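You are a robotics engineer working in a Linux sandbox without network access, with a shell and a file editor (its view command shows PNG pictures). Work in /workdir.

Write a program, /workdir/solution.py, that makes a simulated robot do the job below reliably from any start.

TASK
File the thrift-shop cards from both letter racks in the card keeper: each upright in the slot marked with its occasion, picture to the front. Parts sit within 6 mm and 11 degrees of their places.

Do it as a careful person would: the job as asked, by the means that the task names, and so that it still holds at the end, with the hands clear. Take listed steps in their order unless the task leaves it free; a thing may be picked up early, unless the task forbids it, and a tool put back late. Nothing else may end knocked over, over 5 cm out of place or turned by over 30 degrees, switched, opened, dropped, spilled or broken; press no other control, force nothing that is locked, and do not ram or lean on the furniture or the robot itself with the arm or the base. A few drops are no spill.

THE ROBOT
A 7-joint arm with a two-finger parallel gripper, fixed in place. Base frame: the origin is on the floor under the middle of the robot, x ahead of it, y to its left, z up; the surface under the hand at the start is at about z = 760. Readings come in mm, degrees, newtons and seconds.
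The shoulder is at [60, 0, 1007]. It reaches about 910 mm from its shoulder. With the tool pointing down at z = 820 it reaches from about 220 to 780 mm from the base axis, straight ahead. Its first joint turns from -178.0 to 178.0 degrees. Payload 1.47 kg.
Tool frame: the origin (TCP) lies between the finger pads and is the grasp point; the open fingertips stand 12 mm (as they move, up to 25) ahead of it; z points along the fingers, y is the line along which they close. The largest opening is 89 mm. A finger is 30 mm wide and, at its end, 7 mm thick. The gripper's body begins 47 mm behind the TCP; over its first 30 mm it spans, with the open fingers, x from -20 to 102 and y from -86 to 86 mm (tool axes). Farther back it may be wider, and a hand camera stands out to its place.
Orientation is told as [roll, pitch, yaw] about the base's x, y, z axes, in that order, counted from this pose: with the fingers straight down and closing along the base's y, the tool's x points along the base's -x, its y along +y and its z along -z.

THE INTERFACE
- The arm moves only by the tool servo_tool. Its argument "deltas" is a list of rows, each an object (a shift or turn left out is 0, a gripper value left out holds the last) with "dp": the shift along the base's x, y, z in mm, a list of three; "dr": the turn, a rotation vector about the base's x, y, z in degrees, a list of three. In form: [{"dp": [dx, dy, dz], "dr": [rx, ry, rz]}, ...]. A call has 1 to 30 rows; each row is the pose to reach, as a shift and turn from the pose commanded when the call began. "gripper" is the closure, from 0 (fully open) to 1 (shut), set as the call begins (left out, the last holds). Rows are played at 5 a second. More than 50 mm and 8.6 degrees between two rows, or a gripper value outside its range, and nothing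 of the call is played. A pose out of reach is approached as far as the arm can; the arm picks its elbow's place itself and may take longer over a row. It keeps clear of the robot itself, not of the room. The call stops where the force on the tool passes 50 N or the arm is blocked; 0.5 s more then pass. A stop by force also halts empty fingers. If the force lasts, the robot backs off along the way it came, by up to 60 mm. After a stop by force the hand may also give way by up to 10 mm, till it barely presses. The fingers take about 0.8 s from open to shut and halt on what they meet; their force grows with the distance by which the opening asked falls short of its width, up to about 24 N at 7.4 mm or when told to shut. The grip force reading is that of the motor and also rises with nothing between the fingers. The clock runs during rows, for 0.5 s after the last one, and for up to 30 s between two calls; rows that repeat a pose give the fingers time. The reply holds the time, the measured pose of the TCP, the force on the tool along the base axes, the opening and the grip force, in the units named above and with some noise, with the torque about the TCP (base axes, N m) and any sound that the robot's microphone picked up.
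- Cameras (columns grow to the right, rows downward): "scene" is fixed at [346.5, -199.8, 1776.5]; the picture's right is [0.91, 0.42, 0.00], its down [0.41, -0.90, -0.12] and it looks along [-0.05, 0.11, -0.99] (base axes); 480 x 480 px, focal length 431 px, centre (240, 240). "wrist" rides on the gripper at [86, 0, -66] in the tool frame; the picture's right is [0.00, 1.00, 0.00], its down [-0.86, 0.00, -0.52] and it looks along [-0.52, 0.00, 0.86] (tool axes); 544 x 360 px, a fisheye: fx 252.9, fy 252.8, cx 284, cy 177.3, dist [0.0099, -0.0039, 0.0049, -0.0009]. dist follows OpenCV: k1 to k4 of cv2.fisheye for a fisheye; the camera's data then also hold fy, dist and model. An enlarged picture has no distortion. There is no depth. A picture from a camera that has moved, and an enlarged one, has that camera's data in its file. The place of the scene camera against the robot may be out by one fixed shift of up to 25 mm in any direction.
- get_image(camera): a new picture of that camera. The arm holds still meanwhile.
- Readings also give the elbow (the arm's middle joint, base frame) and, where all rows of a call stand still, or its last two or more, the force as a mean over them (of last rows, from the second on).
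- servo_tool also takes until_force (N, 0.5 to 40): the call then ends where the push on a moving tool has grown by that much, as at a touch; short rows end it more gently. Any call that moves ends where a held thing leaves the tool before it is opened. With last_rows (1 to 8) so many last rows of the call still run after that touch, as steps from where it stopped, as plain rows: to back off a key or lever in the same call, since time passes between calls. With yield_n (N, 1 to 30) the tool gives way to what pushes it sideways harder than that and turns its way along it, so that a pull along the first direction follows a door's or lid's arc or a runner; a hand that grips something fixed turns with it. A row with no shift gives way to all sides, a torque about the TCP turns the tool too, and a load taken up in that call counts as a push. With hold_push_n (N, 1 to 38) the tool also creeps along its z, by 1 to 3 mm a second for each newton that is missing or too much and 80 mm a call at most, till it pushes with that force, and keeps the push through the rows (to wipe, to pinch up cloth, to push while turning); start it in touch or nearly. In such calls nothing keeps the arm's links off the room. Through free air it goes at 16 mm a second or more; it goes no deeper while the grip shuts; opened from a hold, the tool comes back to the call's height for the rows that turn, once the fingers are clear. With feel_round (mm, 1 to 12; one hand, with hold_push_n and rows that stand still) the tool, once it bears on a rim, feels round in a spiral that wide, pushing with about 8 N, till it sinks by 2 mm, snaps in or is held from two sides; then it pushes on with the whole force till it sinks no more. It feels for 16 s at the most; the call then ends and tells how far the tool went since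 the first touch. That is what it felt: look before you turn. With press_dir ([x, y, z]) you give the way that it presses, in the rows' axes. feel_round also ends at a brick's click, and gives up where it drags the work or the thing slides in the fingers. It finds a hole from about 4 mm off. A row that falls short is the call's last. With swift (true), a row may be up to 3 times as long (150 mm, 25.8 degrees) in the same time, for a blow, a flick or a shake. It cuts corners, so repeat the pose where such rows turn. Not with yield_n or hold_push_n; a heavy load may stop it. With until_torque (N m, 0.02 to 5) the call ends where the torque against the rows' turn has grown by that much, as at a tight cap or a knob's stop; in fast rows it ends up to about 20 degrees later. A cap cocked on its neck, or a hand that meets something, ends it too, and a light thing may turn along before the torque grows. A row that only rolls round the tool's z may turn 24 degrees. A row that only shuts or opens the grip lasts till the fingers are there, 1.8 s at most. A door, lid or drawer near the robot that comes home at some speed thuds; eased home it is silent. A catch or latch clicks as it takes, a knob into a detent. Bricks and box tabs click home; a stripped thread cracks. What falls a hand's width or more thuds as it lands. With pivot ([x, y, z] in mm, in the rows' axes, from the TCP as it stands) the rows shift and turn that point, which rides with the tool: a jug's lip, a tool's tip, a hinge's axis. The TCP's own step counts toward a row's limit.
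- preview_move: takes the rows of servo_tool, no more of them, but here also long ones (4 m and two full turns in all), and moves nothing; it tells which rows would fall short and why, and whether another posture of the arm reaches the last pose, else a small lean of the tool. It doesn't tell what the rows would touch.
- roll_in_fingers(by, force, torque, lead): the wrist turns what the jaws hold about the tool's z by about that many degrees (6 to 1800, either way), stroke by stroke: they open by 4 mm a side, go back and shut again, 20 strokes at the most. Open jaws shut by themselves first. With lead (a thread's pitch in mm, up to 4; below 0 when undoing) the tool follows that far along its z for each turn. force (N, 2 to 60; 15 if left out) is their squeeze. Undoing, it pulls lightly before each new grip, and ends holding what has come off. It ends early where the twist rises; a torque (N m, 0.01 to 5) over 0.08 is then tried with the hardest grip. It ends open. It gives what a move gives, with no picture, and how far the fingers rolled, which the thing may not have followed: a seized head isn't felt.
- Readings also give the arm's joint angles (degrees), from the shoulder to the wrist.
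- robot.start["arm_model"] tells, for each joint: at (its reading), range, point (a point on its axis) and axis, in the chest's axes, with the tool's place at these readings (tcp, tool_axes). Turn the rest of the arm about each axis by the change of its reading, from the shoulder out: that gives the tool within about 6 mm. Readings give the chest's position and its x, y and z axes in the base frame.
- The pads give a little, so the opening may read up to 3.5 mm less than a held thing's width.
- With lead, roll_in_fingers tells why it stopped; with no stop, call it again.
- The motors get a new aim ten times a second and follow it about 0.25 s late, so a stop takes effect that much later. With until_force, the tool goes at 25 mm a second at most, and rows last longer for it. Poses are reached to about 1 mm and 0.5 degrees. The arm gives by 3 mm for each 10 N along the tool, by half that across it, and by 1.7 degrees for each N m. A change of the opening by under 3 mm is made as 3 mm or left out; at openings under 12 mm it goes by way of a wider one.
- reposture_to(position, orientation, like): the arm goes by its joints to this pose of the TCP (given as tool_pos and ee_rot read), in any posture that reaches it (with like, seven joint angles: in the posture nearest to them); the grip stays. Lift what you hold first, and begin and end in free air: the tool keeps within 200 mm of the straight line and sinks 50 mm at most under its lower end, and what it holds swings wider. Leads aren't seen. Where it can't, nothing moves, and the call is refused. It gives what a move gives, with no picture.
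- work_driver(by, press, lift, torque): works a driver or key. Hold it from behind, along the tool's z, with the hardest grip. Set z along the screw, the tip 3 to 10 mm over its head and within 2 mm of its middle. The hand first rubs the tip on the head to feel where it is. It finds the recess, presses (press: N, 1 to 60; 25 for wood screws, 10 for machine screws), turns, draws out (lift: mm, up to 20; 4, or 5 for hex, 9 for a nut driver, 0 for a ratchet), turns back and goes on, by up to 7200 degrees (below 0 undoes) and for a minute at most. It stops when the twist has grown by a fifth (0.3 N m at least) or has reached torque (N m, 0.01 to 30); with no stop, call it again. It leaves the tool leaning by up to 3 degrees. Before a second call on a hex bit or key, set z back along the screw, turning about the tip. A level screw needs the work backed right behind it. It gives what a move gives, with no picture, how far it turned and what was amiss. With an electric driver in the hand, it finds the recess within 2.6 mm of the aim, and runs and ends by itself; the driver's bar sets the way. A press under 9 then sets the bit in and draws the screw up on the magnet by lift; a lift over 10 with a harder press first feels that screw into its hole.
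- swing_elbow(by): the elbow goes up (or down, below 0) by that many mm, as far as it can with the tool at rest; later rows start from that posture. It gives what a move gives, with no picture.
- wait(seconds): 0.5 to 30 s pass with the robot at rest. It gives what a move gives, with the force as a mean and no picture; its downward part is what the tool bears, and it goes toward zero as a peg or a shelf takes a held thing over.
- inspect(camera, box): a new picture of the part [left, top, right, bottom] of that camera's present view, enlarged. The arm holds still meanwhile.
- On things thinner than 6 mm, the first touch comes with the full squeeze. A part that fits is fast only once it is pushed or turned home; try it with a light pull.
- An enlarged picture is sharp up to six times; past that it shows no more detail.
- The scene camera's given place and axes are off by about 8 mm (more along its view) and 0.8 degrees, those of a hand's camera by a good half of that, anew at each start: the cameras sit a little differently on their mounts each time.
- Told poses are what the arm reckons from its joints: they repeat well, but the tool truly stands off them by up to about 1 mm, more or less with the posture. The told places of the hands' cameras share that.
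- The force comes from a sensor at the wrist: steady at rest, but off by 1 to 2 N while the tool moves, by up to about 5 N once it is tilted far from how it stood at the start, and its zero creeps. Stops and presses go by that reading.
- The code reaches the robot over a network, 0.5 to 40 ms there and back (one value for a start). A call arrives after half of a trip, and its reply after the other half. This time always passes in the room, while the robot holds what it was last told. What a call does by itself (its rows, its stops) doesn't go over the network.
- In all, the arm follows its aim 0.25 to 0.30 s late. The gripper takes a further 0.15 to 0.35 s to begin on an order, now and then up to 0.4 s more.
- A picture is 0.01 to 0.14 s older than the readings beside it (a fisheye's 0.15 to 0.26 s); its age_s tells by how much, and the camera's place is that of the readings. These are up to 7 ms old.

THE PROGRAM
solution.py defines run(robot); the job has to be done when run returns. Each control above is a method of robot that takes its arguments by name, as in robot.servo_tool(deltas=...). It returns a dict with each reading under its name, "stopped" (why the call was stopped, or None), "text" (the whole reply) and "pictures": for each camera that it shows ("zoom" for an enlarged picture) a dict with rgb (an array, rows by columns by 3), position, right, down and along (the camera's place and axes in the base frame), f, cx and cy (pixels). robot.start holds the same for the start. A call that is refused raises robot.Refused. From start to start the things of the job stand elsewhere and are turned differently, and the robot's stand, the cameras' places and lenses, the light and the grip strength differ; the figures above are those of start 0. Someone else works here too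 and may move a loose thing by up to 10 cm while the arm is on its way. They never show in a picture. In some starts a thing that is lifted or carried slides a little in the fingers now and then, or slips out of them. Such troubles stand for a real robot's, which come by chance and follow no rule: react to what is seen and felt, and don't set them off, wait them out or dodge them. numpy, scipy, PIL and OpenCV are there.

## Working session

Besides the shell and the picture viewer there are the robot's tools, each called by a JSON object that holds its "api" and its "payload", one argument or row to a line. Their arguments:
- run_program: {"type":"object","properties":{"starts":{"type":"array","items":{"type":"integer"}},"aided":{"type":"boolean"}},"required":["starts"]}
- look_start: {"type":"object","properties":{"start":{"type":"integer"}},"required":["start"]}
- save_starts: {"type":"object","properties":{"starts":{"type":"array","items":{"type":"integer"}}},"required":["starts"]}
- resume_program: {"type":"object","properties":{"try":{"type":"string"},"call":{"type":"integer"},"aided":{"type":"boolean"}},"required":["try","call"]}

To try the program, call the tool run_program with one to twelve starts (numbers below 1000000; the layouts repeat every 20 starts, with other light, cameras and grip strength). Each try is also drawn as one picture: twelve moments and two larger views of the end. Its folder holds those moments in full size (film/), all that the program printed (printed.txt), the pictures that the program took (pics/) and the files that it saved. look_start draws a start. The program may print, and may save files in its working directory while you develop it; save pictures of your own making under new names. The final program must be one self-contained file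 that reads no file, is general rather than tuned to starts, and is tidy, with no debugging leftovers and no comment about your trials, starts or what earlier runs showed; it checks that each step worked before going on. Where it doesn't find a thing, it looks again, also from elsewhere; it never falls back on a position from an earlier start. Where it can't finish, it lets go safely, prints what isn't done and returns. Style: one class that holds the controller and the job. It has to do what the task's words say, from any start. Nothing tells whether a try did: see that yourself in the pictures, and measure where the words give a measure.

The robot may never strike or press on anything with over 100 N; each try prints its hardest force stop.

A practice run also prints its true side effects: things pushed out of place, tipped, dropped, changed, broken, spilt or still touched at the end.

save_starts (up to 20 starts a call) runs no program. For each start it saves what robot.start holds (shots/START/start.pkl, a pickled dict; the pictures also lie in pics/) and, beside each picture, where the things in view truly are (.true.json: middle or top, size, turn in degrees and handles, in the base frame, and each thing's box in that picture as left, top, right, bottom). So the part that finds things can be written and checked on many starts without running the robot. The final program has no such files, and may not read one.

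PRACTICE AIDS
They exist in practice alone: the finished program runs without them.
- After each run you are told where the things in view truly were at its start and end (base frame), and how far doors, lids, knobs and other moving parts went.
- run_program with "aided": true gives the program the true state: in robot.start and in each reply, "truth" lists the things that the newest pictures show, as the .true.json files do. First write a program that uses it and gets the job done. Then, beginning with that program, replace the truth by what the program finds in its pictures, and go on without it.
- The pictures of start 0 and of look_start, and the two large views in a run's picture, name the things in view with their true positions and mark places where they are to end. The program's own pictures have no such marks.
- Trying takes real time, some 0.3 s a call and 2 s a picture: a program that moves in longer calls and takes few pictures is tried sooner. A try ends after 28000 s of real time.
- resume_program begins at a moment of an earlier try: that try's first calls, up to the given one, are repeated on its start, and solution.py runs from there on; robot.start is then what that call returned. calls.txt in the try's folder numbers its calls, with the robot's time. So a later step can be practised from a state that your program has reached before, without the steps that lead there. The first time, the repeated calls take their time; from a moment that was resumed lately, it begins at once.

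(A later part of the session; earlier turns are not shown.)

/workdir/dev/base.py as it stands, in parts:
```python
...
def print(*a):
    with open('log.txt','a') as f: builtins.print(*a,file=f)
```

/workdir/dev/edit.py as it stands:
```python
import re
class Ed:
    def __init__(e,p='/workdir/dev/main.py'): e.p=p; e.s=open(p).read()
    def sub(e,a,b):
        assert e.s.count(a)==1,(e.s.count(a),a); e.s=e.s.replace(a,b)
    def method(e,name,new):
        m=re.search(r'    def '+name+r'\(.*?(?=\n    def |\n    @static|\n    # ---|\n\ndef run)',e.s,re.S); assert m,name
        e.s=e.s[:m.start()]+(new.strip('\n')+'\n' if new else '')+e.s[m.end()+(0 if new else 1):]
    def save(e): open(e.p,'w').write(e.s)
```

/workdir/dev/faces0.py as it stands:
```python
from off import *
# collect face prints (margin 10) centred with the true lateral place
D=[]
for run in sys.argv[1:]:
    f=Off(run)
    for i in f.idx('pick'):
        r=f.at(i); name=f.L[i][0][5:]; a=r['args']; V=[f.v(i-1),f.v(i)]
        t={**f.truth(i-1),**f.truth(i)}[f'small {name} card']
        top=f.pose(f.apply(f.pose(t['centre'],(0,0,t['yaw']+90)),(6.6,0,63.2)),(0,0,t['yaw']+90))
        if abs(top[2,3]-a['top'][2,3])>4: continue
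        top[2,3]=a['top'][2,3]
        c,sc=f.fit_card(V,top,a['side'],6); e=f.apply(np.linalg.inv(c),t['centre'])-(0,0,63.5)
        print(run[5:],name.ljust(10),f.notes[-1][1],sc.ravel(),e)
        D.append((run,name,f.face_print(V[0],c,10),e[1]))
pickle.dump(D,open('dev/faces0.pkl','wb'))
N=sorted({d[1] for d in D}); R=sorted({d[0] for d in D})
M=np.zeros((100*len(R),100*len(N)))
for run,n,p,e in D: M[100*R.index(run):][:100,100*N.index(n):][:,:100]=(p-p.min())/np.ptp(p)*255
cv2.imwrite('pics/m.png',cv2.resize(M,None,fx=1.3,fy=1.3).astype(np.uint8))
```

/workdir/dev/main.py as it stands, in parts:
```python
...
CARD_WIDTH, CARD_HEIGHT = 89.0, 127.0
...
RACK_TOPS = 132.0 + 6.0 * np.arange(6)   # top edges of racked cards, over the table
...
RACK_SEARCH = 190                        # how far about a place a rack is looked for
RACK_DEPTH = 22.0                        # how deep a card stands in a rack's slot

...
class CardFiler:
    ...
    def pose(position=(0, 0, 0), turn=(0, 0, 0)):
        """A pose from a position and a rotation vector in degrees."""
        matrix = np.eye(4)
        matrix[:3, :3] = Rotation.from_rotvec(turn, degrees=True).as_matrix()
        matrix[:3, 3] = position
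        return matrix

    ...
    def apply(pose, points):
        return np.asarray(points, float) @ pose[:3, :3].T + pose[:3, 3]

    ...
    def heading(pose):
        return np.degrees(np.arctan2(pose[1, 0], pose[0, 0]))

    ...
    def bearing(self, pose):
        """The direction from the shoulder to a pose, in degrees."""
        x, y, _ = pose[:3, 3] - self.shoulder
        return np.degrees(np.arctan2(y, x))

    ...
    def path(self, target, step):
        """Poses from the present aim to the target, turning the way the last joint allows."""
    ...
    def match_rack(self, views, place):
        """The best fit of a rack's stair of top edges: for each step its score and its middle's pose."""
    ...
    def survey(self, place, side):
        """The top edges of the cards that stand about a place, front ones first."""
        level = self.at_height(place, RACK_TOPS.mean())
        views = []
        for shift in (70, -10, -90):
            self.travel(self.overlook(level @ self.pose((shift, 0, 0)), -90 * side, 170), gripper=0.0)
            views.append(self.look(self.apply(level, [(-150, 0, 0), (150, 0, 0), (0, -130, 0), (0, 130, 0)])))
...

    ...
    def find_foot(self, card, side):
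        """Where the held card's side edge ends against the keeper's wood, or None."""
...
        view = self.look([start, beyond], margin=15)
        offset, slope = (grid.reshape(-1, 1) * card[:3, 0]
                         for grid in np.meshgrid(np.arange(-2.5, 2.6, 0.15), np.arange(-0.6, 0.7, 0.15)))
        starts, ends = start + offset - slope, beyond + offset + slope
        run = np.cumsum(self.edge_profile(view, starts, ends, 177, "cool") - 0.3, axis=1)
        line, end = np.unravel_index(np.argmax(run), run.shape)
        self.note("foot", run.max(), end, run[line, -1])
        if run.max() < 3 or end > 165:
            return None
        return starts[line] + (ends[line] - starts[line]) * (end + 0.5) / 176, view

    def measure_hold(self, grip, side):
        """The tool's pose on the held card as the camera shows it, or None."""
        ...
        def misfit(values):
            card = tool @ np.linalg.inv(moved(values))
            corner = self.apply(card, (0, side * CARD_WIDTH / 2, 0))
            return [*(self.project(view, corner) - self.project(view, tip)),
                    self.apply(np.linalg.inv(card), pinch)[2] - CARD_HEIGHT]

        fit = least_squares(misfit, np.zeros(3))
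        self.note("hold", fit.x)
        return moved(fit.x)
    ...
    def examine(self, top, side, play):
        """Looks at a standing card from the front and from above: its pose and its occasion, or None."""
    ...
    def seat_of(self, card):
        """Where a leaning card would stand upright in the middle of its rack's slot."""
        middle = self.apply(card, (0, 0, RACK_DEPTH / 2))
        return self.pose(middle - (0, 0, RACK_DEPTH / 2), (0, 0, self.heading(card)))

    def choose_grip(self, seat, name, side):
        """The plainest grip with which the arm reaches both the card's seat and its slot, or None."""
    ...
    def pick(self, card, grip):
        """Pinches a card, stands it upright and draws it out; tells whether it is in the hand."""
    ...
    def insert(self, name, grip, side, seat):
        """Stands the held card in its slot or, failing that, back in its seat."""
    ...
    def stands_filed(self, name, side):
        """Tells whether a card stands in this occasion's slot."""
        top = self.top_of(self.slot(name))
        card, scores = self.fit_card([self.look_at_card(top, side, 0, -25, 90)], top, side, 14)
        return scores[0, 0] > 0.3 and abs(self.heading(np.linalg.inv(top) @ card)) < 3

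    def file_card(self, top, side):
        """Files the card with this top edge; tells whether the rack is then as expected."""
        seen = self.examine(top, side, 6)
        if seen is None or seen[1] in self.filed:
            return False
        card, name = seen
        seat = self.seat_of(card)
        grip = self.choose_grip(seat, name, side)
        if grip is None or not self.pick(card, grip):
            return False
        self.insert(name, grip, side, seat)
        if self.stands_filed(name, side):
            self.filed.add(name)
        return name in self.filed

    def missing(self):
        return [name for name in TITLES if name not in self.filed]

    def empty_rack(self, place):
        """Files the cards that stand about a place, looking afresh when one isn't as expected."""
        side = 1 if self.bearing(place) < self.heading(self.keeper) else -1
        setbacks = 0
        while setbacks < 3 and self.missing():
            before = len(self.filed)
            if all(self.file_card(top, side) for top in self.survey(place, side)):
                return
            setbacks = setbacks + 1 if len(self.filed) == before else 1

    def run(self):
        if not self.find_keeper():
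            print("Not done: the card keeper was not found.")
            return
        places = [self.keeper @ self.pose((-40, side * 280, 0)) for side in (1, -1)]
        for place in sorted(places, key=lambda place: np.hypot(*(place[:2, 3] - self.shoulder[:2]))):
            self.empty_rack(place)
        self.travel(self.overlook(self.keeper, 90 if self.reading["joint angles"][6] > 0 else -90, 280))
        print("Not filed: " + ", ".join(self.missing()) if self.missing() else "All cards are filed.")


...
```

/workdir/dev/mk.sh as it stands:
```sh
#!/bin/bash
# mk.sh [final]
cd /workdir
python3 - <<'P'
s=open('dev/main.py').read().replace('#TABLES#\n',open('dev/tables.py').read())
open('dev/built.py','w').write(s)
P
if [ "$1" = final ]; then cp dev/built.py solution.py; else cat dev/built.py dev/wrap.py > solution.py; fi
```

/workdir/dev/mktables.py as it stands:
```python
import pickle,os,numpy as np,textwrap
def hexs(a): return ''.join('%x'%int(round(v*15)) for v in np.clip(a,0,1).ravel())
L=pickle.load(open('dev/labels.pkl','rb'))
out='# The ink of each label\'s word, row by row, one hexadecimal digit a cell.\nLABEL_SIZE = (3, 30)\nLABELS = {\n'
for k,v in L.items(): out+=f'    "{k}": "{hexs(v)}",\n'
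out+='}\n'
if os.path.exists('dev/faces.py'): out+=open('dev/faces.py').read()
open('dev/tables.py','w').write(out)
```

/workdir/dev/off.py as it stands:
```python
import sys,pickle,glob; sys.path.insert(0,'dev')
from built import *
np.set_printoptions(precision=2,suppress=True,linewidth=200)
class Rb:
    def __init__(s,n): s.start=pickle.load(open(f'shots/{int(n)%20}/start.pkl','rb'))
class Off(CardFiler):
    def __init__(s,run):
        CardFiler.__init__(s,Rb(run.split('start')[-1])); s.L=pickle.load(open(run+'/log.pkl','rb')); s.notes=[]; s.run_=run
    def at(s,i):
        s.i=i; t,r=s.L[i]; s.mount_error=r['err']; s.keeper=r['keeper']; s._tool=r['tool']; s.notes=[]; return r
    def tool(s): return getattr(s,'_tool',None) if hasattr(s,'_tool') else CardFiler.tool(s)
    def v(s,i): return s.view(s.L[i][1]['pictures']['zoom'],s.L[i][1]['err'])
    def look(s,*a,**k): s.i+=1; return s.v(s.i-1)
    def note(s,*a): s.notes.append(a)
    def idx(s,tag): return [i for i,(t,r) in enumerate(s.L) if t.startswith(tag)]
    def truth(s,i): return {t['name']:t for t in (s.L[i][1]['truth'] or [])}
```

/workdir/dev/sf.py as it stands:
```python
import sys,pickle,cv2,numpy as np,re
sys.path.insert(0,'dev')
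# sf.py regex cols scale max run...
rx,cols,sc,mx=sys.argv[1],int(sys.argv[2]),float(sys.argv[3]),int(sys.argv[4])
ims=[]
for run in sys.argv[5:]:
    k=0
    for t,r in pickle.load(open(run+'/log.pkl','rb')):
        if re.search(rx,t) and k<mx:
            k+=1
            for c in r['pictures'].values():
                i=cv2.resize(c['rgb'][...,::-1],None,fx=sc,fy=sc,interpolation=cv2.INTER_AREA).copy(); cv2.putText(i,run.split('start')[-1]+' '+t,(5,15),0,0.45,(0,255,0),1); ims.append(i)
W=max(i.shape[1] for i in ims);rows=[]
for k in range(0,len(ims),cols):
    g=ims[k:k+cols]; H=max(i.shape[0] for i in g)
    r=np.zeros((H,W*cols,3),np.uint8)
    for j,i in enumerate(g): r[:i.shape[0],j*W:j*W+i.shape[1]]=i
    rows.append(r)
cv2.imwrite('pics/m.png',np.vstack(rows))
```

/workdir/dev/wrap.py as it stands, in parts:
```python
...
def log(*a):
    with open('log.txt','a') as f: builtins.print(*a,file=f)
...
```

{"api": "run_program", "payload": {
  "starts": [2,10,3,6,8,16],
  "aided": true
}}

```text
start 2: the program ran to its end; ended at 513 s after 308 calls; force stops 0; side effects: none; picture: runs/009_start2/film.png
truly, at the start (base frame, mm): small halloween card middle [201.0, 593.0, 829.0], turned -56.0 degrees; small thank-you card middle [226.0, 610.0, 835.0], turned -56.0 degrees; small new home card middle [251.0, 627.0, 841.0], turned -56.0 degrees; small christmas card middle [276.0, 644.0, 847.0], turned -56.0 degrees; small new baby card middle [301.0, 660.0, 853.0], turned -56.0 degrees; small valentine card middle [326.0, 677.0, 859.0], turned -56.0 degrees; small wedding card middle [548.0, 179.0, 829.0], turned -35.0 degrees; small good luck card middle [565.0, 204.0, 835.0], turned -35.0 degrees; small birthday card middle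 [583.0, 228.0, 841.0], turned -35.0 degrees; small easter card middle [600.0, 253.0, 847.0], turned -35.0 degrees; small get-well card middle [617.0, 277.0, 853.0], turned -35.0 degrees; long letter rack middle [259.0, 632.0, 789.0], turned -56.0 degrees
truly, at the end (base frame, mm): small halloween card middle [445.0, 385.0, 831.0], turned -45.0 degrees; small thank-you card middle [392.0, 481.0, 831.0], turned -45.0 degrees; small new home card middle [508.0, 450.0, 831.0], turned -45.0 degrees; small christmas card middle [350.0, 438.0, 831.0], turned -45.0 degrees; small new baby card middle [456.0, 544.0, 831.0], turned -45.0 degrees; small valentine card middle [467.0, 406.0, 831.0], turned -45.0 degrees; small wedding card middle [436.0, 524.0, 831.0], turned -45.0 degrees; small good luck card middle [487.0, 428.0, 831.0], turned -45.0 degrees; small birthday card middle [371.0, 460.0, 831.0], turned -45.0 degrees; small easter card middle [423.0, 364.0, 831.0], turned -45.0 degrees; small get-well card middle [413.0, 502.0, 831.0], turned -45.0 degrees; card keeper middle [438.0, 453.0, 776.0], turned -45.0 degrees; long letter rack middle [259.0, 632.0, 789.0], turned -56.0 degrees; short letter rack middle [579.0, 224.0, 786.0], turned -35.0 degrees; front leaf of the bethlehem card middle [743.0, 547.0, 772.0], turned to -0.0 degrees (shut 0.0, open 180.0); bethlehem card middle [743.0, 547.0, 771.0], turned 46.0 degrees
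truly, parts that move: front leaf of the bethlehem card turns from 0 (shut) to 180 (open) degrees: -0 at the start, -0 to -0 on the way, -0 at the end; front leaf of the gold-bordered star card turns from 0 (shut) to 180 (open) degrees: -0 at the start, -0 to -0 on the way, -0 at the end; journal cover turns from 0 (shut) to 192 (open) degrees: -0 at the start, -0 to -0 on the way, -0 at the end; front leaf of the blue best-wishes card turns from 0 (shut) to 180 (open) degrees: -0 at the start, -0 to -0 on the way, -0 at the end; front leaf of the navy silent night card turns from 0 (shut) to 180 (open) degrees: -0 at the start, -0 to -0 on the way, -0 at the end; third journal page turns from 0 (shut) to 178 (open) degrees: -0 at the start, -0 to -0 on the way, -0 at the end
All cards are filed.

start 10: the program ran to its end; ended at 538 s after 328 calls; force stops 0; side effects: none; picture: runs/009_start10/film.png
truly, at the start (base frame, mm): small halloween card middle [155.0, 576.0, 829.0], turned -39.0 degrees; small thank-you card middle [173.0, 599.0, 835.0], turned -39.0 degrees; small new home card middle [192.0, 623.0, 841.0], turned -39.0 degrees; small christmas card middle [211.0, 646.0, 847.0], turned -39.0 degrees; small new baby card middle [230.0, 669.0, 853.0], turned -39.0 degrees; small valentine card middle [248.0, 693.0, 859.0], turned -39.0 degrees; small wedding card middle [543.0, 185.0, 829.0], turned -43.0 degrees; small good luck card middle [564.0, 207.0, 835.0], turned -43.0 degrees; small birthday card middle [584.0, 229.0, 841.0], turned -43.0 degrees; small easter card middle [604.0, 251.0, 847.0], turned -43.0 degrees; small get-well card middle [625.0, 273.0, 853.0], turned -43.0 degrees; card keeper middle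 [438.0, 453.0, 776.0], turned -45.0 degrees; long letter rack middle [198.0, 630.0, 789.0], turned -39.0 degrees; short letter rack middle [580.0, 225.0, 786.0], turned -43.0 degrees
truly, at the end (base frame, mm): small halloween card middle [444.0, 386.0, 831.0], turned -45.0 degrees; small thank-you card middle [391.0, 480.0, 831.0], turned -45.0 degrees; small new home card middle [508.0, 449.0, 831.0], turned -45.0 degrees; small christmas card middle [349.0, 439.0, 831.0], turned -45.0 degrees; small new baby card middle [455.0, 544.0, 831.0], turned -45.0 degrees; small valentine card middle [466.0, 406.0, 831.0], turned -45.0 degrees; small wedding card middle [434.0, 522.0, 831.0], turned -45.0 degrees; small good luck card middle [487.0, 428.0, 831.0], turned -45.0 degrees; small birthday card middle [371.0, 459.0, 831.0], turned -45.0 degrees; small easter card middle [424.0, 363.0, 831.0], turned -45.0 degrees; small get-well card middle [413.0, 502.0, 831.0], turned -45.0 degrees; card keeper middle [438.0, 453.0, 776.0], turned -45.0 degrees; short letter rack middle [580.0, 224.0, 786.0], turned -42.0 degrees; long letter rack middle [198.0, 630.0, 789.0], turned -38.0 degrees; front leaf of the bethlehem card middle [743.0, 547.0, 772.0], turned to -0.0 degrees (shut 0.0, open 180.0); bethlehem card middle [743.0, 547.0, 771.0], turned 46.0 degrees
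truly, parts that move: front leaf of the bethlehem card turns from 0 (shut) to 180 (open) degrees: -0 at the start, -0 to -0 on the way, -0 at the end; front leaf of the gold-bordered star card turns from 0 (shut) to 180 (open) degrees: -0 at the start, -0 to -0 on the way, -0 at the end; front leaf of the navy silent night card turns from 0 (shut) to 180 (open) degrees: -0 at the start, -0 to -0 on the way, -0 at the end; journal cover turns from 0 (shut) to 192 (open) degrees: -0 at the start, -0 to -0 on the way, -0 at the end; front leaf of the blue best-wishes card turns from 0 (shut) to 180 (open) degrees: -0 at the start, -0 to -0 on the way, -0 at the end
All cards are filed.

start 3: the program ran to its end; ended at 493 s after 299 calls; force stops 0; side effects: none; picture: runs/009_start3/film.png
truly, at the start (base frame, mm): small halloween card middle [353.0, 269.0, 829.0], turned -77.0 degrees; small thank-you card middle [383.0, 276.0, 835.0], turned -77.0 degrees; small new home card middle [412.0, 283.0, 841.0], turned -77.0 degrees; small christmas card middle [441.0, 290.0, 847.0], turned -77.0 degrees; small new baby card middle [470.0, 296.0, 853.0], turned -77.0 degrees; small valentine card middle [500.0, 303.0, 859.0], turned -77.0 degrees; small wedding card middle [355.0, -256.0, 829.0], turned -97.0 degrees; small good luck card middle [385.0, -260.0, 835.0], turned -97.0 degrees; small birthday card middle [415.0, -263.0, 841.0], turned -97.0 degrees; small easter card middle [444.0, -267.0, 847.0], turned -97.0 degrees; small get-well card middle [474.0, -271.0, 853.0], turned -97.0 degrees; long letter rack middle [421.0, 285.0, 789.0], turned -77.0 degrees; card keeper middle [480.0, 10.0, 776.0], turned -90.0 degrees
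truly, at the end (base frame, mm): small halloween card middle [436.0, -41.0, 831.0], turned -90.0 degrees; small thank-you card middle [489.0, 29.0, 851.0], turned -86.0 degrees; small new home card middle [520.0, -42.0, 831.0], turned -90.0 degrees; small christmas card middle [407.0, 63.0, 831.0], turned -90.0 degrees; small new baby card middle [557.0, 63.0, 831.0], turned -90.0 degrees; small valentine card middle [466.0, -42.0, 831.0], turned -90.0 degrees; small wedding card middle [526.0, 62.0, 831.0], turned -90.0 degrees; small good luck card middle [500.0, -42.0, 831.0], turned -90.0 degrees; small birthday card middle [437.0, 63.0, 831.0], turned -90.0 degrees; small easter card middle [406.0, -42.0, 831.0], turned -90.0 degrees; small get-well card middle [500.0, 64.0, 831.0], turned -90.0 degrees; card keeper middle [480.0, 10.0, 776.0], turned -90.0 degrees; short letter rack middle [409.0, -263.0, 786.0], turned -97.0 degrees; long letter rack middle [421.0, 285.0, 789.0], turned -77.0 degrees; front leaf of the bethlehem card middle [762.0, -139.0, 772.0], turned to -0.0 degrees (shut 0.0, open 180.0); bethlehem card middle [762.0, -139.0, 771.0], turned 1.0 degrees
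truly, parts that move: front leaf of the bethlehem card turns from 0 (shut) to 180 (open) degrees: -0 at the start, -0 to -0 on the way, -0 at the end; front leaf of the gold-bordered star card turns from 0 (shut) to 180 (open) degrees: -0 at the start, -0 to -0 on the way, -0 at the end; front leaf of the navy silent night card turns from 0 (shut) to 180 (open) degrees: -0 at the start, -0 to -0 on the way, -0 at the end; journal cover turns from 0 (shut) to 192 (open) degrees: -0 at the start, -0 to -0 on the way, -0 at the end; front leaf of the blue best-wishes card turns from 0 (shut) to 180 (open) degrees: -0 at the start, -0 to -0 on the way, -0 at the end; third journal page turns from 0 (shut) to 178 (open) degrees: -0 at the start, -0 to -0 on the way, -0 at the end
Not filed: thank-you

start 6: the program ran to its end; ended at 520 s after 317 calls; force stops 0; side effects: none; picture: runs/009_start6/film.png
truly, at the start (base frame, mm): small halloween card middle [406.0, 187.0, 829.0], turned -98.0 degrees; small thank-you card middle [436.0, 182.0, 835.0], turned -98.0 degrees; small new home card middle [466.0, 178.0, 841.0], turned -98.0 degrees; small christmas card middle [495.0, 174.0, 847.0], turned -98.0 degrees; small new baby card middle [525.0, 170.0, 853.0], turned -98.0 degrees; small valentine card middle [555.0, 165.0, 859.0], turned -98.0 degrees; small wedding card middle [371.0, -364.0, 829.0], turned -90.0 degrees; small good luck card middle [401.0, -364.0, 835.0], turned -90.0 degrees; small birthday card middle [431.0, -364.0, 841.0], turned -90.0 degrees; small easter card middle [461.0, -364.0, 847.0], turned -90.0 degrees; small get-well card middle [491.0, -363.0, 853.0], turned -90.0 degrees; card keeper middle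 [480.0, -90.0, 776.0], turned -90.0 degrees; short letter rack middle [425.0, -364.0, 786.0], turned -90.0 degrees; front leaf of the bethlehem card middle [762.0, -239.0, 772.0], turned to -0.0 degrees (shut 0.0, open 180.0); long letter rack middle [475.0, 177.0, 789.0], turned -98.0 degrees; front leaf of the gold-bordered star card middle [785.0, -182.0, 768.0], turned to -0.0 degrees (shut 0.0, open 180.0)
truly, at the end (base frame, mm): small halloween card middle [436.0, -142.0, 831.0], turned -90.0 degrees; small thank-you card middle [467.0, -37.0, 831.0], turned -90.0 degrees; small new home card middle [527.0, -143.0, 831.0], turned -90.0 degrees; small christmas card middle [406.0, -37.0, 831.0], turned -90.0 degrees; small new baby card middle [557.0, -37.0, 831.0], turned -90.0 degrees; small valentine card middle [467.0, -143.0, 831.0], turned -90.0 degrees; small wedding card middle [526.0, -38.0, 831.0], turned -90.0 degrees; small good luck card middle [496.0, -144.0, 831.0], turned -90.0 degrees; small birthday card middle [437.0, -38.0, 831.0], turned -90.0 degrees; small easter card middle [406.0, -143.0, 831.0], turned -90.0 degrees; small get-well card middle [497.0, -38.0, 831.0], turned -90.0 degrees; card keeper middle [480.0, -90.0, 776.0], turned -90.0 degrees; long letter rack middle [475.0, 177.0, 789.0], turned -98.0 degrees; short letter rack middle [424.0, -364.0, 786.0], turned -90.0 degrees; white coffee mug middle [772.0, 95.0, 820.0], turned -83.0 degrees; front leaf of the bethlehem card middle [762.0, -239.0, 772.0], turned to -0.0 degrees (shut 0.0, open 180.0)
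truly, parts that move: front leaf of the bethlehem card turns from 0 (shut) to 180 (open) degrees: -0 at the start, -0 to -0 on the way, -0 at the end; front leaf of the gold-bordered star card turns from 0 (shut) to 180 (open) degrees: -0 at the start, -0 to -0 on the way, -0 at the end; front leaf of the navy silent night card turns from 0 (shut) to 180 (open) degrees: -0 at the start, -0 to -0 on the way, -0 at the end; journal cover turns from 0 (shut) to 192 (open) degrees: -0 at the start, -0 to -0 on the way, -0 at the end; front leaf of the blue best-wishes card turns from 0 (shut) to 180 (open) degrees: -0 at the start, -0 to -0 on the way, -0 at the end; third journal page turns from 0 (shut) to 178 (open) degrees: -0 at the start, -0 to -0 on the way, -0 at the end
All cards are filed.

start 8: the program ran to its end; ended at 490 s after 291 calls; force stops 0; side effects: none; picture: runs/009_start8/film.png
truly, at the start (base frame, mm): small halloween card middle [361.0, 280.0, 829.0], turned -100.0 degrees; small thank-you card middle [390.0, 275.0, 835.0], turned -100.0 degrees; small new home card middle [420.0, 270.0, 841.0], turned -100.0 degrees; small christmas card middle [449.0, 265.0, 847.0], turned -100.0 degrees; small new baby card middle [479.0, 259.0, 853.0], turned -100.0 degrees; small valentine card middle [508.0, 254.0, 859.0], turned -100.0 degrees; small wedding card middle [399.0, -259.0, 829.0], turned -88.0 degrees; small good luck card middle [429.0, -258.0, 835.0], turned -88.0 degrees; small birthday card middle [459.0, -257.0, 841.0], turned -88.0 degrees; small easter card middle [489.0, -256.0, 847.0], turned -88.0 degrees; small get-well card middle [519.0, -255.0, 853.0], turned -88.0 degrees; long letter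 rack middle [429.0, 268.0, 789.0], turned -100.0 degrees; clear plastic bag middle [701.0, 466.0, 762.0]; card keeper middle [480.0, 10.0, 776.0], turned -90.0 degrees; pink journaling card middle [562.0, 645.0, 760.0], turned -93.0 degrees
truly, at the end (base frame, mm): small halloween card middle [437.0, -43.0, 831.0], turned -90.0 degrees; small thank-you card middle [466.0, 63.0, 831.0], turned -90.0 degrees; small new home card middle [527.0, -43.0, 831.0], turned -90.0 degrees; small christmas card middle [407.0, 62.0, 831.0], turned -90.0 degrees; small new baby card middle [556.0, 63.0, 831.0], turned -90.0 degrees; small valentine card middle [509.0, 254.0, 859.0], turned -100.0 degrees; small wedding card middle [527.0, 61.0, 831.0], turned -90.0 degrees; small good luck card middle [497.0, -43.0, 831.0], turned -90.0 degrees; small birthday card middle [437.0, 62.0, 831.0], turned -90.0 degrees; small easter card middle [406.0, -43.0, 831.0], turned -90.0 degrees; small get-well card middle [498.0, 62.0, 831.0], turned -90.0 degrees; card keeper middle [480.0, 10.0, 776.0], turned -90.0 degrees; short letter rack middle [454.0, -257.0, 786.0], turned -88.0 degrees; long letter rack middle [429.0, 268.0, 789.0], turned -100.0 degrees; front leaf of the bethlehem card middle [762.0, -139.0, 772.0], turned to -0.0 degrees (shut 0.0, open 180.0); bethlehem card middle [762.0, -139.0, 771.0], turned 1.0 degrees
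truly, parts that move: front leaf of the bethlehem card turns from 0 (shut) to 180 (open) degrees: -0 at the start, -0 to -0 on the way, -0 at the end; front leaf of the gold-bordered star card turns from 0 (shut) to 180 (open) degrees: -0 at the start, -0 to -0 on the way, -0 at the end; flap of the kraft envelope turns from 0 (shut) to 180 (open) degrees: -0 at the start, -0 to -0 on the way, -0 at the end; journal cover turns from 0 (shut) to 192 (open) degrees: -0 at the start, -0 to -0 on the way, -0 at the end; front leaf of the blue best-wishes card turns from 0 (shut) to 180 (open) degrees: -0 at the start, -0 to -0 on the way, -0 at the end; third journal page turns from 0 (shut) to 178 (open) degrees: -0 at the start, -0 to -0 on the way, -0 at the end
Not filed: valentine

start 16: the program ran to its end; ended at 871 s after 541 calls; force stops 0; side effects: none; picture: runs/009_start16/film.png
truly, at the start (base frame, mm): small halloween card middle [184.0, 581.0, 829.0], turned -50.0 degrees; small thank-you card middle [207.0, 600.0, 835.0], turned -50.0 degrees; small new home card middle [230.0, 619.0, 841.0], turned -50.0 degrees; small christmas card middle [253.0, 639.0, 847.0], turned -50.0 degrees; small new baby card middle [276.0, 658.0, 853.0], turned -50.0 degrees; small valentine card middle [299.0, 677.0, 859.0], turned -50.0 degrees; small wedding card middle [567.0, 219.0, 829.0], turned -45.0 degrees; small good luck card middle [588.0, 240.0, 835.0], turned -45.0 degrees; small birthday card middle [609.0, 261.0, 841.0], turned -45.0 degrees; small easter card middle [630.0, 283.0, 847.0], turned -45.0 degrees; small get-well card middle [651.0, 304.0, 853.0], turned -45.0 degrees; short letter rack middle [605.0,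 257.0, 786.0], turned -45.0 degrees
truly, at the end (base frame, mm): small halloween card middle [447.0, 385.0, 831.0], turned -45.0 degrees; small thank-you card middle [192.0, 594.0, 843.0], turned -52.0 degrees; small new home card middle [215.0, 613.0, 849.0], turned -52.0 degrees; small christmas card middle [352.0, 438.0, 831.0], turned -45.0 degrees; small new baby card middle [457.0, 543.0, 831.0], turned -45.0 degrees; small valentine card middle [466.0, 406.0, 831.0], turned -45.0 degrees; small wedding card middle [433.0, 523.0, 831.0], turned -45.0 degrees; small good luck card middle [487.0, 427.0, 831.0], turned -45.0 degrees; small birthday card middle [370.0, 459.0, 831.0], turned -45.0 degrees; small easter card middle [423.0, 363.0, 831.0], turned -45.0 degrees; small get-well card middle [412.0, 502.0, 831.0], turned -45.0 degrees; card keeper middle [438.0, 453.0, 776.0], turned -45.0 degrees; short letter rack middle [604.0, 256.0, 786.0], turned -44.0 degrees; long letter rack middle [237.0, 625.0, 789.0], turned -50.0 degrees; front leaf of the bethlehem card middle [743.0, 547.0, 772.0], turned to -0.0 degrees (shut 0.0, open 180.0); bethlehem card middle [743.0, 547.0, 771.0], turned 46.0 degrees
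truly, parts that move: front leaf of the bethlehem card turns from 0 (shut) to 180 (open) degrees: -0 at the start, -0 to -0 on the way, -0 at the end; front leaf of the gold-bordered star card turns from 0 (shut) to 180 (open) degrees: -0 at the start, -0 to -0 on the way, -0 at the end; journal cover turns from 0 (shut) to 192 (open) degrees: -0 at the start, -0 to -0 on the way, -0 at the end; front leaf of the blue best-wishes card turns from 0 (shut) to 180 (open) degrees: -0 at the start, -0 to -0 on the way, -0 at the end; front leaf of the navy silent night card turns from 0 (shut) to 180 (open) degrees: -0 at the start, -0 to -0 on the way, -0 at the end
Not filed: thank-you, new home
```

```bash
cd /workdir
echo == 3; grep -A14 -m1 'title thank-you' runs/009_start3/log.txt | cut -c1-170; grep -E 'left the tool' runs/009_*/log.txt | cut -c1-150; echo == 8; grep -E 'rack|^card|STOP' runs/009_start8/log.txt | cut -c1-120; echo == 16; grep -E 'rack|^card|STOP|grip|FILED' runs/009_start16/log.txt | cut -c1-130 | tail -42 | head -30
```

```text
== 3
    title thank-you [0.94 0.48 0.  ]
card thank-you  err [-0.81  0.53 -0.12] -0.3
    grip 0 0
  STOP 313.6 [479.3, -24.1, 1065.9] {} stopped in row 9: the held thing left the tool; the commanded pose is now the measured one
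    fit [ 9.9  7.2  0.3 -4.2] [0.2  0.62]
  FILED thank-you False [ 24.  -36.5] 23 [785.0, 917.0] bias (2.5, 0)
    rack [0.01 0.03 0.67 0.68 0.65 0.42] [360.5  270.24 892.08  13.86]
    fit [-0.2  0.4 -1.2  6.2] [-0.08  0.81  0.77  0.88]
    title new home [0.93 0.68 0.5 ]
card new home  err [-0.12  0.99 -0.07] -0.3
    grip 0 0
    keeper [479.81  11.29 793.58  -0.13]
    pinch [0.56]
    foot [38.59] [89] [11.07]
    hold [-1.82  0.41  0.04]
runs/009_start3/log.txt:  STOP 313.6 [479.3, -24.1, 1065.9] {} stopped in row 9: the held thing left the tool; the commanded pose is now the measured 
== 8
    rack [0.52 0.62 0.68 0.69 0.38 0.03] [ 405.91 -259.62  892.01    2.09]
card wedding  err [-0.6  -0.35 -0.14] -0.1
card good luck  err [-0.37 -0.51 -0.16] -0.0
  STOP 110.6 [494.5, -44.0, 897.5] {'until_force': 2.5} stopped in row 16: the force on the tool changed by as much as w
card birthday  err [ 0.38 -1.09 -0.12] -0.3
card easter  err [-0.34 -0.64 -0.11] -0.3
card get-well  err [ 0.44 -0.99 -0.14] -0.0
    rack [0.53 0.64 0.54 0.7  0.6  0.18] [366.43 276.93 892.01  -9.91]
card halloween  err [-0.39 -0.85 -0.22] -0.2
  STOP 292.4 [434.5, -43.6, 895.3] {'until_force': 2.5} stopped in row 17: the force on the tool changed by as much as w
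card thank-you  err [-0.34 -1.97 -0.2 ] -0.2
card new home  err [-0.25 -1.31 -0.19] -0.2
  STOP 375.5 [524.3, -43.5, 899.4] {'until_force': 2.5} stopped in row 17: the force on the tool changed by as much as w
card christmas  err [ 0.65 -1.99 -0.15] -0.1
card new baby  err [-0.15 -1.13 -0.2 ] -0.2
  STOP 459.3 [555.1, 60.9, 918.3] {'until_force': 2.5} stopped in row 9: the force on the tool changed by as much as was
== 16
  FILED get-well True [1.26 0.53] 1 [768.0, 895.0] bias (3, 0)
    rack [0.45 0.31 0.53 0.58 0.48 0.23] [189.48 583.74 892.04  41.09]
card halloween  err [-1.23  0.18 -0.2 ] -0.0
    grip 0 0
  STOP 288.5 [443.0, 382.8, 911.7] {'until_force': 2.5} stopped in row 8: the force on the tool changed by as much as was asked; t
  STOP 307.8 [442.6, 383.5, 911.7] {'until_force': 2.5} stopped in row 8: the force on the tool changed by as much as was asked; t
  STOP 324.5 [441.6, 384.1, 913.2] {'until_force': 2.5} stopped in row 7: the force on the tool changed by as much as was asked; t
  STOP 342.6 [444.0, 382.4, 911.1] {'until_force': 2.5} stopped in row 8: the force on the tool changed by as much as was asked; t
  FILED halloween True [ 2.57 -2.65] 2 [768.0, 895.0] bias (2.5, 0)
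card thank-you  err [-1.01  0.47 -0.24] -0.1
    grip 0 0
  STOP 401.2 [389.4, 478.6, 911.3] {'until_force': 2.5} stopped in row 8: the force on the tool changed by as much as was asked; t
  STOP 418.4 [388.9, 478.6, 913.2] {'until_force': 2.5} stopped in row 7: the force on the tool changed by as much as was asked; t
  STOP 436.7 [388.0, 480.2, 911.1] {'until_force': 2.5} stopped in row 8: the force on the tool changed by as much as was asked; t
  STOP 453.9 [391.0, 476.8, 911.7] {'until_force': 2.5} stopped in row 8: the force on the tool changed by as much as was asked; t
  STOP 472.8 [385.7, 482.2, 908.9] {'until_force': 2.5} stopped in row 10: the force on the tool changed by as much as was asked; 
  STOP 491.1 [391.9, 475.9, 911.7] {'until_force': 2.5} stopped in row 8: the force on the tool changed by as much as was asked; t
  STOP 512.1 [202.1, 596.6, 909.8] {'until_force': 2.5} stopped in row 10: the force on the tool changed by as much as was asked; 
  FILED thank-you False [-59.25 221.15] 16 [772.0, 914.0] bias (1.5, 0.5)
    rack [0.08 0.06 0.63 0.66 0.58 0.32] [187.57 585.28 892.04  39.09]
card new home  err [-0.87  1.12 -0.14] 0.1
    grip 0 0
  STOP 564.8 [506.1, 447.6, 911.1] {'until_force': 2.5} stopped in row 8: the force on the tool changed by as much as was asked; t
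  STOP 584.2 [506.4, 446.8, 913.3] {'until_force': 2.5} stopped in row 8: the force on the tool changed by as much as was asked; t
  STOP 602.2 [504.7, 448.0, 910.9] {'until_force': 2.5} stopped in row 8: the force on the tool changed by as much as was asked; t
  STOP 619.1 [508.5, 444.8, 910.8] {'until_force': 2.5} stopped in row 8: the force on the tool changed by as much as was asked; t
  STOP 638.5 [503.0, 448.8, 910.7] {'until_force': 2.5} stopped in row 9: the force on the tool changed by as much as was asked; t
  STOP 657.9 [509.7, 444.2, 911.2] {'until_force': 2.5} stopped in row 8: the force on the tool changed by as much as was asked; t
  STOP 678.6 [223.9, 616.1, 915.6] {'until_force': 2.5} stopped in row 11: the force on the tool changed by as much as was asked; 
  FILED new home False [-78.94 322.61] 12 [778.0, 921.0] bias (1.5, 0.5)
```

```bash
cd /workdir; grep -A42 -m1 'card thank-you' runs/009_start16/log.txt | grep -v -E 'pinch|STOP' | cut -c1-100 | head -20; grep -E 'calib' runs/009_*/log.txt; grep -B3 -A1 'left the tool' runs/009_start3/moves.txt | cut -c1-100; grep -h -E 'holderr' runs/009_start16/log.txt | head -7;  python3 dev/sf.py 'find_foot (thank|new home)' 4 0.55 4 runs/009_start16; cp pics/m.png pics/m1.png;  python3 dev/sf.py 'survey' 3 0.6 9 runs/009_start8;  python3 - <<'P'
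import cv2,numpy as np
a=cv2.imread('pics/m1.png'); b=cv2.imread('pics/m.png')[-326:]
c=np.zeros((326,a.shape[1],3),np.uint8); c[:,:b.shape[1]]=b
cv2.imwrite('pics/m.png',np.vstack([a,c]))
P
```

```text
card thank-you  err [-1.01  0.47 -0.24] -0.1
    grip 0 0
    keeper [436.8  452.05 793.54  45.09]
    foot [14.66] [54] [-28.17]
    hold [-3.61 -3.9   0.48]
    holderr [0.24 4.01 3.07] 0 4.1
    depth [24.87]
    keeper [436.91 452.06 793.54  45.1 ]
    foot [14.51] [55] [-29.02]
    hold [-3.09 -3.82  0.69]
    holderr [-0.17  4.97  2.5 ] 0 3.8
    depth [26.25]
    keeper [436.97 451.9  793.54  45.09]
    foot [12.84] [55] [-28.21]
    hold [-2.85 -3.84  0.63]
    holderr [0.49 4.83 2.55] 0 3.9
    depth [23.91]
    keeper [436.87 451.96 793.54  45.07]
    foot [14.73] [59] [-25.41]
    hold [-2.98 -3.32  0.39]
runs/009_start10/log.txt:calib True [12, 12, 12, 12, 12, 12] [ 2.05 -0.72 -5.63] [-0.11 -0.02 -0.08] [438.0, 453.0, 776.0]
runs/009_start16/log.txt:calib True [12, 12, 12, 12, 12, 12] [4.07 0.29 4.34] [0.04 0.23 0.01] [438.0, 453.0, 776.0]
runs/009_start2/log.txt:calib True [12, 12, 12, 12, 12, 12] [2.66 1.83 2.6 ] [0.26 0.15 0.14] [438.0, 453.0, 776.0]
runs/009_start3/log.txt:calib True [12, 12, 12, 12, 12, 12] [-2.27  0.03 -4.44] [-0.02  0.12  0.06] [480.0, 10.0, 776.0]
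runs/009_start6/log.txt:calib True [12, 12, 12, 12, 12, 12] [-1.29  1.26  2.45] [-0.12 -0.02 -0.31] [480.0, -90.0, 776.0]
runs/009_start8/log.txt:calib True [12, 12, 12, 12, 12, 12] [-0.53  3.38 -2.32] [0.32 0.24 0.13] [480.0, 10.0, 776.0]
307.2 4 {'gripper': 1.0} [375.8, 274.9, 893.8] [-0.2, -0.2, 103.0] err [ 0.03  0.6  -0.  ] [ 0.2  -0
309.7 10 {'until_force': 3} [376.0, 274.7, 934.0] [-0.2, -0.2, 103.0] err [ 0.26  0.45 -0.2 ] [ 0.2 
311.4 6 {} [376.0, 274.7, 1066.0] [-0.1, -0.2, 103.0] err [0.26 0.45 0.08] [ 0.1  -0.2  -0.34] [0.2,
313.6 10 {} [479.3, -24.1, 1065.9] [0.2, 0.0, 90.2] err [0.38 0.08 0.18] [-0.2   0.   -0.31] [0.2, 0
315.3 4 {'gripper': 0.8539325842696629} [479.4, -24.2, 1065.9] [0.1, 0.0, 90.2] err [ 0.1 -0.1 -0. ]
    holderr [-1.42  0.25  0.94] 0 0.4
    holderr [-0.86  0.66  1.63] 0 0.7
    holderr [-0.58  0.56  1.39] 0 0.3
    holderr [-1.04  0.6   1.34] 0 0.6
    holderr [-0.42 -0.13  0.88] 0 0.6
    holderr [0.16 3.17 1.96] 0 2.2
    holderr [0.03 3.51 1.91] 0 2.5
```

View /workdir/pics/m.png

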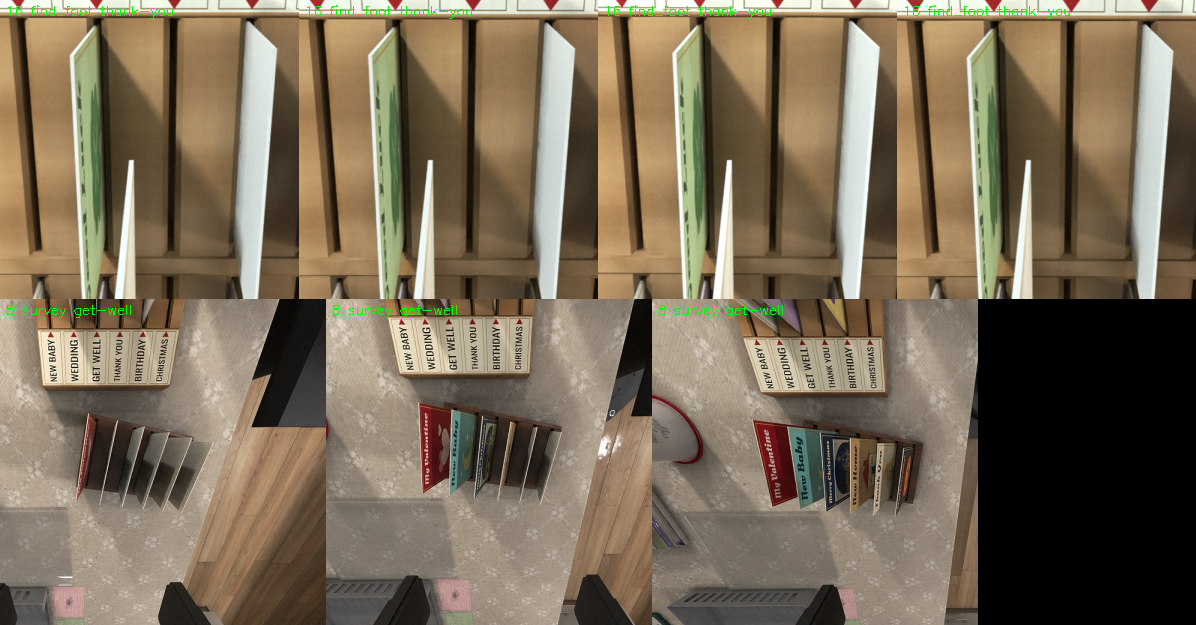

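```bash
cd /workdir
cat > /tmp/e.py <<'P'
import sys; sys.path.insert(0,'/workdir/dev')
from edit import Ed
e=Ed()
e.sub('''        start, beyond = (self.apply(card, (0, side * (CARD_WIDTH / 2 + along), 0)) for along in (-22, 22))
        view = self.look([start, beyond], margin=15)
''','''        corner = self.apply(card, (0, side * CARD_WIDTH / 2, 0))
        sight = corner - (self.tool() @ self.mount @ self.mount_error)[:3, 3]
        along = sight * (sight @ card[:3, 2]) / (sight @ sight) - card[:3, 2]
        start, beyond = (corner + length * along / np.linalg.norm(along) for length in (-22, 22))
        view = self.look([start, beyond], margin=15)
''')
e.sub("        return [top for score, top in self.match_rack(views, level) if score > 0.18]","        return self.match_rack(views, level)")
e.sub('"""The top edges of the cards that stand about a place, front ones first."""','"""Looks for a rack about a place: for each step, from the front, its score and its card\'s top edge."""')
e.method('empty_rack','''
    def empty_rack(self, place):
        """Files the cards that stand about a place, and looks afresh after each setback."""
        side = 1 if self.bearing(place) < self.heading(self.keeper) else -1
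        setbacks = [0] * len(RACK_TOPS)
        while self.missing():
            for step, (score, top) in enumerate(self.survey(place, side)):
                if score < 0.1 or setbacks[step] >= 3 or not self.missing():
                    continue
                seen = self.examine(top, side, 6)
                if (seen or score > 0.35) and not (seen and self.file_card(*seen, side)):
                    setbacks[step] += 1
                    break
            else:
                return
''')
e.method('file_card','''
    def file_card(self, card, name, side):
        """Takes a card from its rack to its slot; tells whether it stands there."""
        seat = self.seat_of(card)
        grip = self.choose_grip(seat, name, side)
        if grip is None or not self.pick(card, grip):
            return False
        self.insert(name, grip, side, seat)
        if self.stands_filed(name, side):
            self.filed.add(name)
        return name in self.filed
''')
e.sub('''        places = [self.keeper @ self.pose((-40, side * 280, 0)) for side in (1, -1)]
        for place in sorted(places, key=lambda place: np.hypot(*(place[:2, 3] - self.shoulder[:2]))):
            self.empty_rack(place)
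''','''        for back, left in RACK_PLACES:
            places = [self.keeper @ self.pose((back, side * left, 0)) for side in (1, -1)]
            for place in sorted(places, key=lambda place: np.linalg.norm(place[:3, 3] - self.shoulder)):
                self.empty_rack(place)
''')
e.sub("RACK_DEPTH = 22.0 ","RACK_PLACES = ((-40, 280), (0, 330), (-60, 420), (120, 300))   # where to look, behind and beside the keeper\nRACK_DEPTH = 22.0 ")
e.save()
P
python3 /tmp/e.py; bash dev/mk.sh
cat > dev/thold2.py <<'P'
from off import *
for run in sys.argv[1:]:
    f=Off(run); E=[]; none=0
    for i in f.idx('find_pinch'):
        r=f.at(i); a=f.L[i+1][1]['args']; grip=np.linalg.inv(a['card'])@r['tool']
        h=f.measure_hold(grip,a['side']); name=f.L[i][0][11:]
        t={**f.truth(i+1),**f.truth(i)}.get(f'small {name} card')
        if h is None: none+=1; print(name,f.notes); continue
        c=f.tool()@np.linalg.inv(h); E.append([f.notes[0][1],f.notes[1][1],*f.notes[2][1],*((f.apply(c,(0,0,63.5))-t['centre'])@c[:3,:3] if t else [0,0,0])])
    E=np.array(E); print(run[5:],len(E),none,'min',E.min(0),'max',E.max(0))
P
python3 dev/thold2.py runs/009*
cat > dev/bias.py <<'P'
import re,sys,collections,numpy as np
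D=collections.defaultdict(list)
for run in sys.argv[1:]:
    for l in open(run+'/log.txt'):
        m=re.search(r'FILED .* True \[\s*(\S+)\s+(\S+)\s*\] (\d+) .*bias (.*)',l)
        if m: D[m[4]].append((float(m[1]),float(m[2])))
for k,v in D.items(): v=np.array(v); print(k,np.sort(v[:,0]).round().astype(int),'lat',np.abs(v[:,1]).max())
P
python3 dev/bias.py runs/009*
```

```text
009_start10 11 0 min [ 0.52 34.64 -1.55 -0.27 -0.48 -0.22 -0.58 -0.11] max [ 0.76 42.5  -0.39  0.46  0.02  0.73  0.33  1.55]
009_start16 29 0 min [ 0.52 20.58 -2.66 -0.35 -0.34 -1.23 -0.46 -4.14] max [ 0.71 43.66  3.49  0.56  0.06 -0.03  2.09  2.25]
009_start2 11 0 min [ 0.52 28.34 -2.99 -0.8   0.1  -0.28 -1.98  1.2 ] max [ 1.23 39.45 -1.52  0.78  0.54  0.88  0.56  2.18]
009_start3 10 0 min [ 0.54 34.57 -1.92 -0.56 -0.7  -0.68  0.17 -0.37] max [ 0.77 45.02  6.81  0.72  0.11  0.16  1.44  1.45]
009_start6 12 0 min [ 0.53 32.8  -2.47 -0.4  -0.34 -0.97 -1.11  0.88] max [ 0.77 52.23 22.05  0.37  0.09  0.19 -0.54  1.72]
009_start8 11 0 min [ 0.54 38.2  -2.44 -0.57 -0.05 -0.8  -1.42 -0.51] max [ 0.81 43.83  8.7   0.37  0.26  0.19 -0.82  2.  ]
(1.5, 0.5) [-5  0  1  1  1  1  1  1  2  2  3  4] lat 2.3
(2, 0.5) [1 1 1 1 2 2 2 2 2 2 2 2] lat 2.3
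(2.5, 0.5) [1 2 2 2 2 2 2 2 2 2 2 3] lat 0.88
(2, 0) [1 1 1 1 1 1 1 1 1 1 2] lat 1.24
(3, 0) [1 2 2 2 2 2 2 2 2] lat 1.5
(2.5, 0) [1 2 2 2 2 3] lat 2.65
```

```bash
cd /workdir; grep -B6 -A16 -E 'hold \[ ?2[0-9]' runs/009_start6/log.txt | cut -c1-120; grep -E 'hold \[ ?[2-9]' runs/009_start{3,8,16}/log.txt | head; grep -n -i -E 'slip|left the' runs/005_start{6,8}/*.txt | cut -c1-220 | head -6
```

```text
    title christmas [0.84 0.38 0.5 ]
card christmas  err [ 0.54 -0.41 -0.08] -0.3
    grip 0 0
    keeper [479.31 -90.7  793.47  -0.03]
    pinch [0.55]
    foot [52.45] [107] [31.49]
    hold [22.07  0.34  0.16]
    holderr [-0.53 -1.19  1.53] 0 0.4
    depth [1.56]
    fit [ 0.9  6.  -0.2  0. ] [0.84 0.93]
  FILED christmas True [1.  0.5] 0 [768.0, 895.0] bias (2, 0)
    fit [-0.4 -0.4 -0.4  5.8] [-0.23  0.74  0.79  0.83]
    title new baby [ 0.93  0.69 -0.25]
card new baby  err [ 0.34 -0.99 -0.17] -0.5
    grip 0 0
    keeper [479.17 -91.04 793.47  -0.06]
    pinch [0.54]
    foot [44.12] [90] [18.22]
    hold [ 0.65  0.25 -0.04]
    holderr [-0.55 -0.88  1.64] 0 0.5
    depth [2.18]
    fit [ 2.9  0.  -0.   1.2] [0.69 0.84]
  FILED new baby True [2.  0.5] 1 [768.0, 895.0] bias (3, 0)
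runs/009_start3/log.txt:    hold [ 4.54 -0.32 -0.06]
runs/009_start3/log.txt:    hold [6.8  0.69 0.1 ]
runs/009_start8/log.txt:    hold [ 4.12 -0.02  0.02]
runs/009_start8/log.txt:    hold [ 2.59 -0.08  0.1 ]
runs/009_start8/log.txt:    hold [ 6.2   0.3  -0.12]
runs/009_start8/log.txt:    hold [ 8.69  0.19 -0.05]
runs/009_start16/log.txt:    hold [ 3.52 -0.25  0.  ]
runs/005_start6/log.txt:14:good luck ([0.0, 0.2, -0.2], None) ([-0.7, 0.6, -0.2], 1.1, 17.6) ([-0.1, 0.5, -0.4], 'stopped in row 4: the held thing left the tool; the commanded pose is now the measured one') 0.0 18.4 inha
runs/005_start8/log.txt:29:new home ([-0.5, 0.0, 0.2], None) ([-1.0, -0.1, 0.3], 0.8, 23.7) ([-0.3, 0.0, 0.0], 'stopped in row 4: the held thing left the tool; the commanded pose is now the measured one') 0.0 22.7 inhand
```

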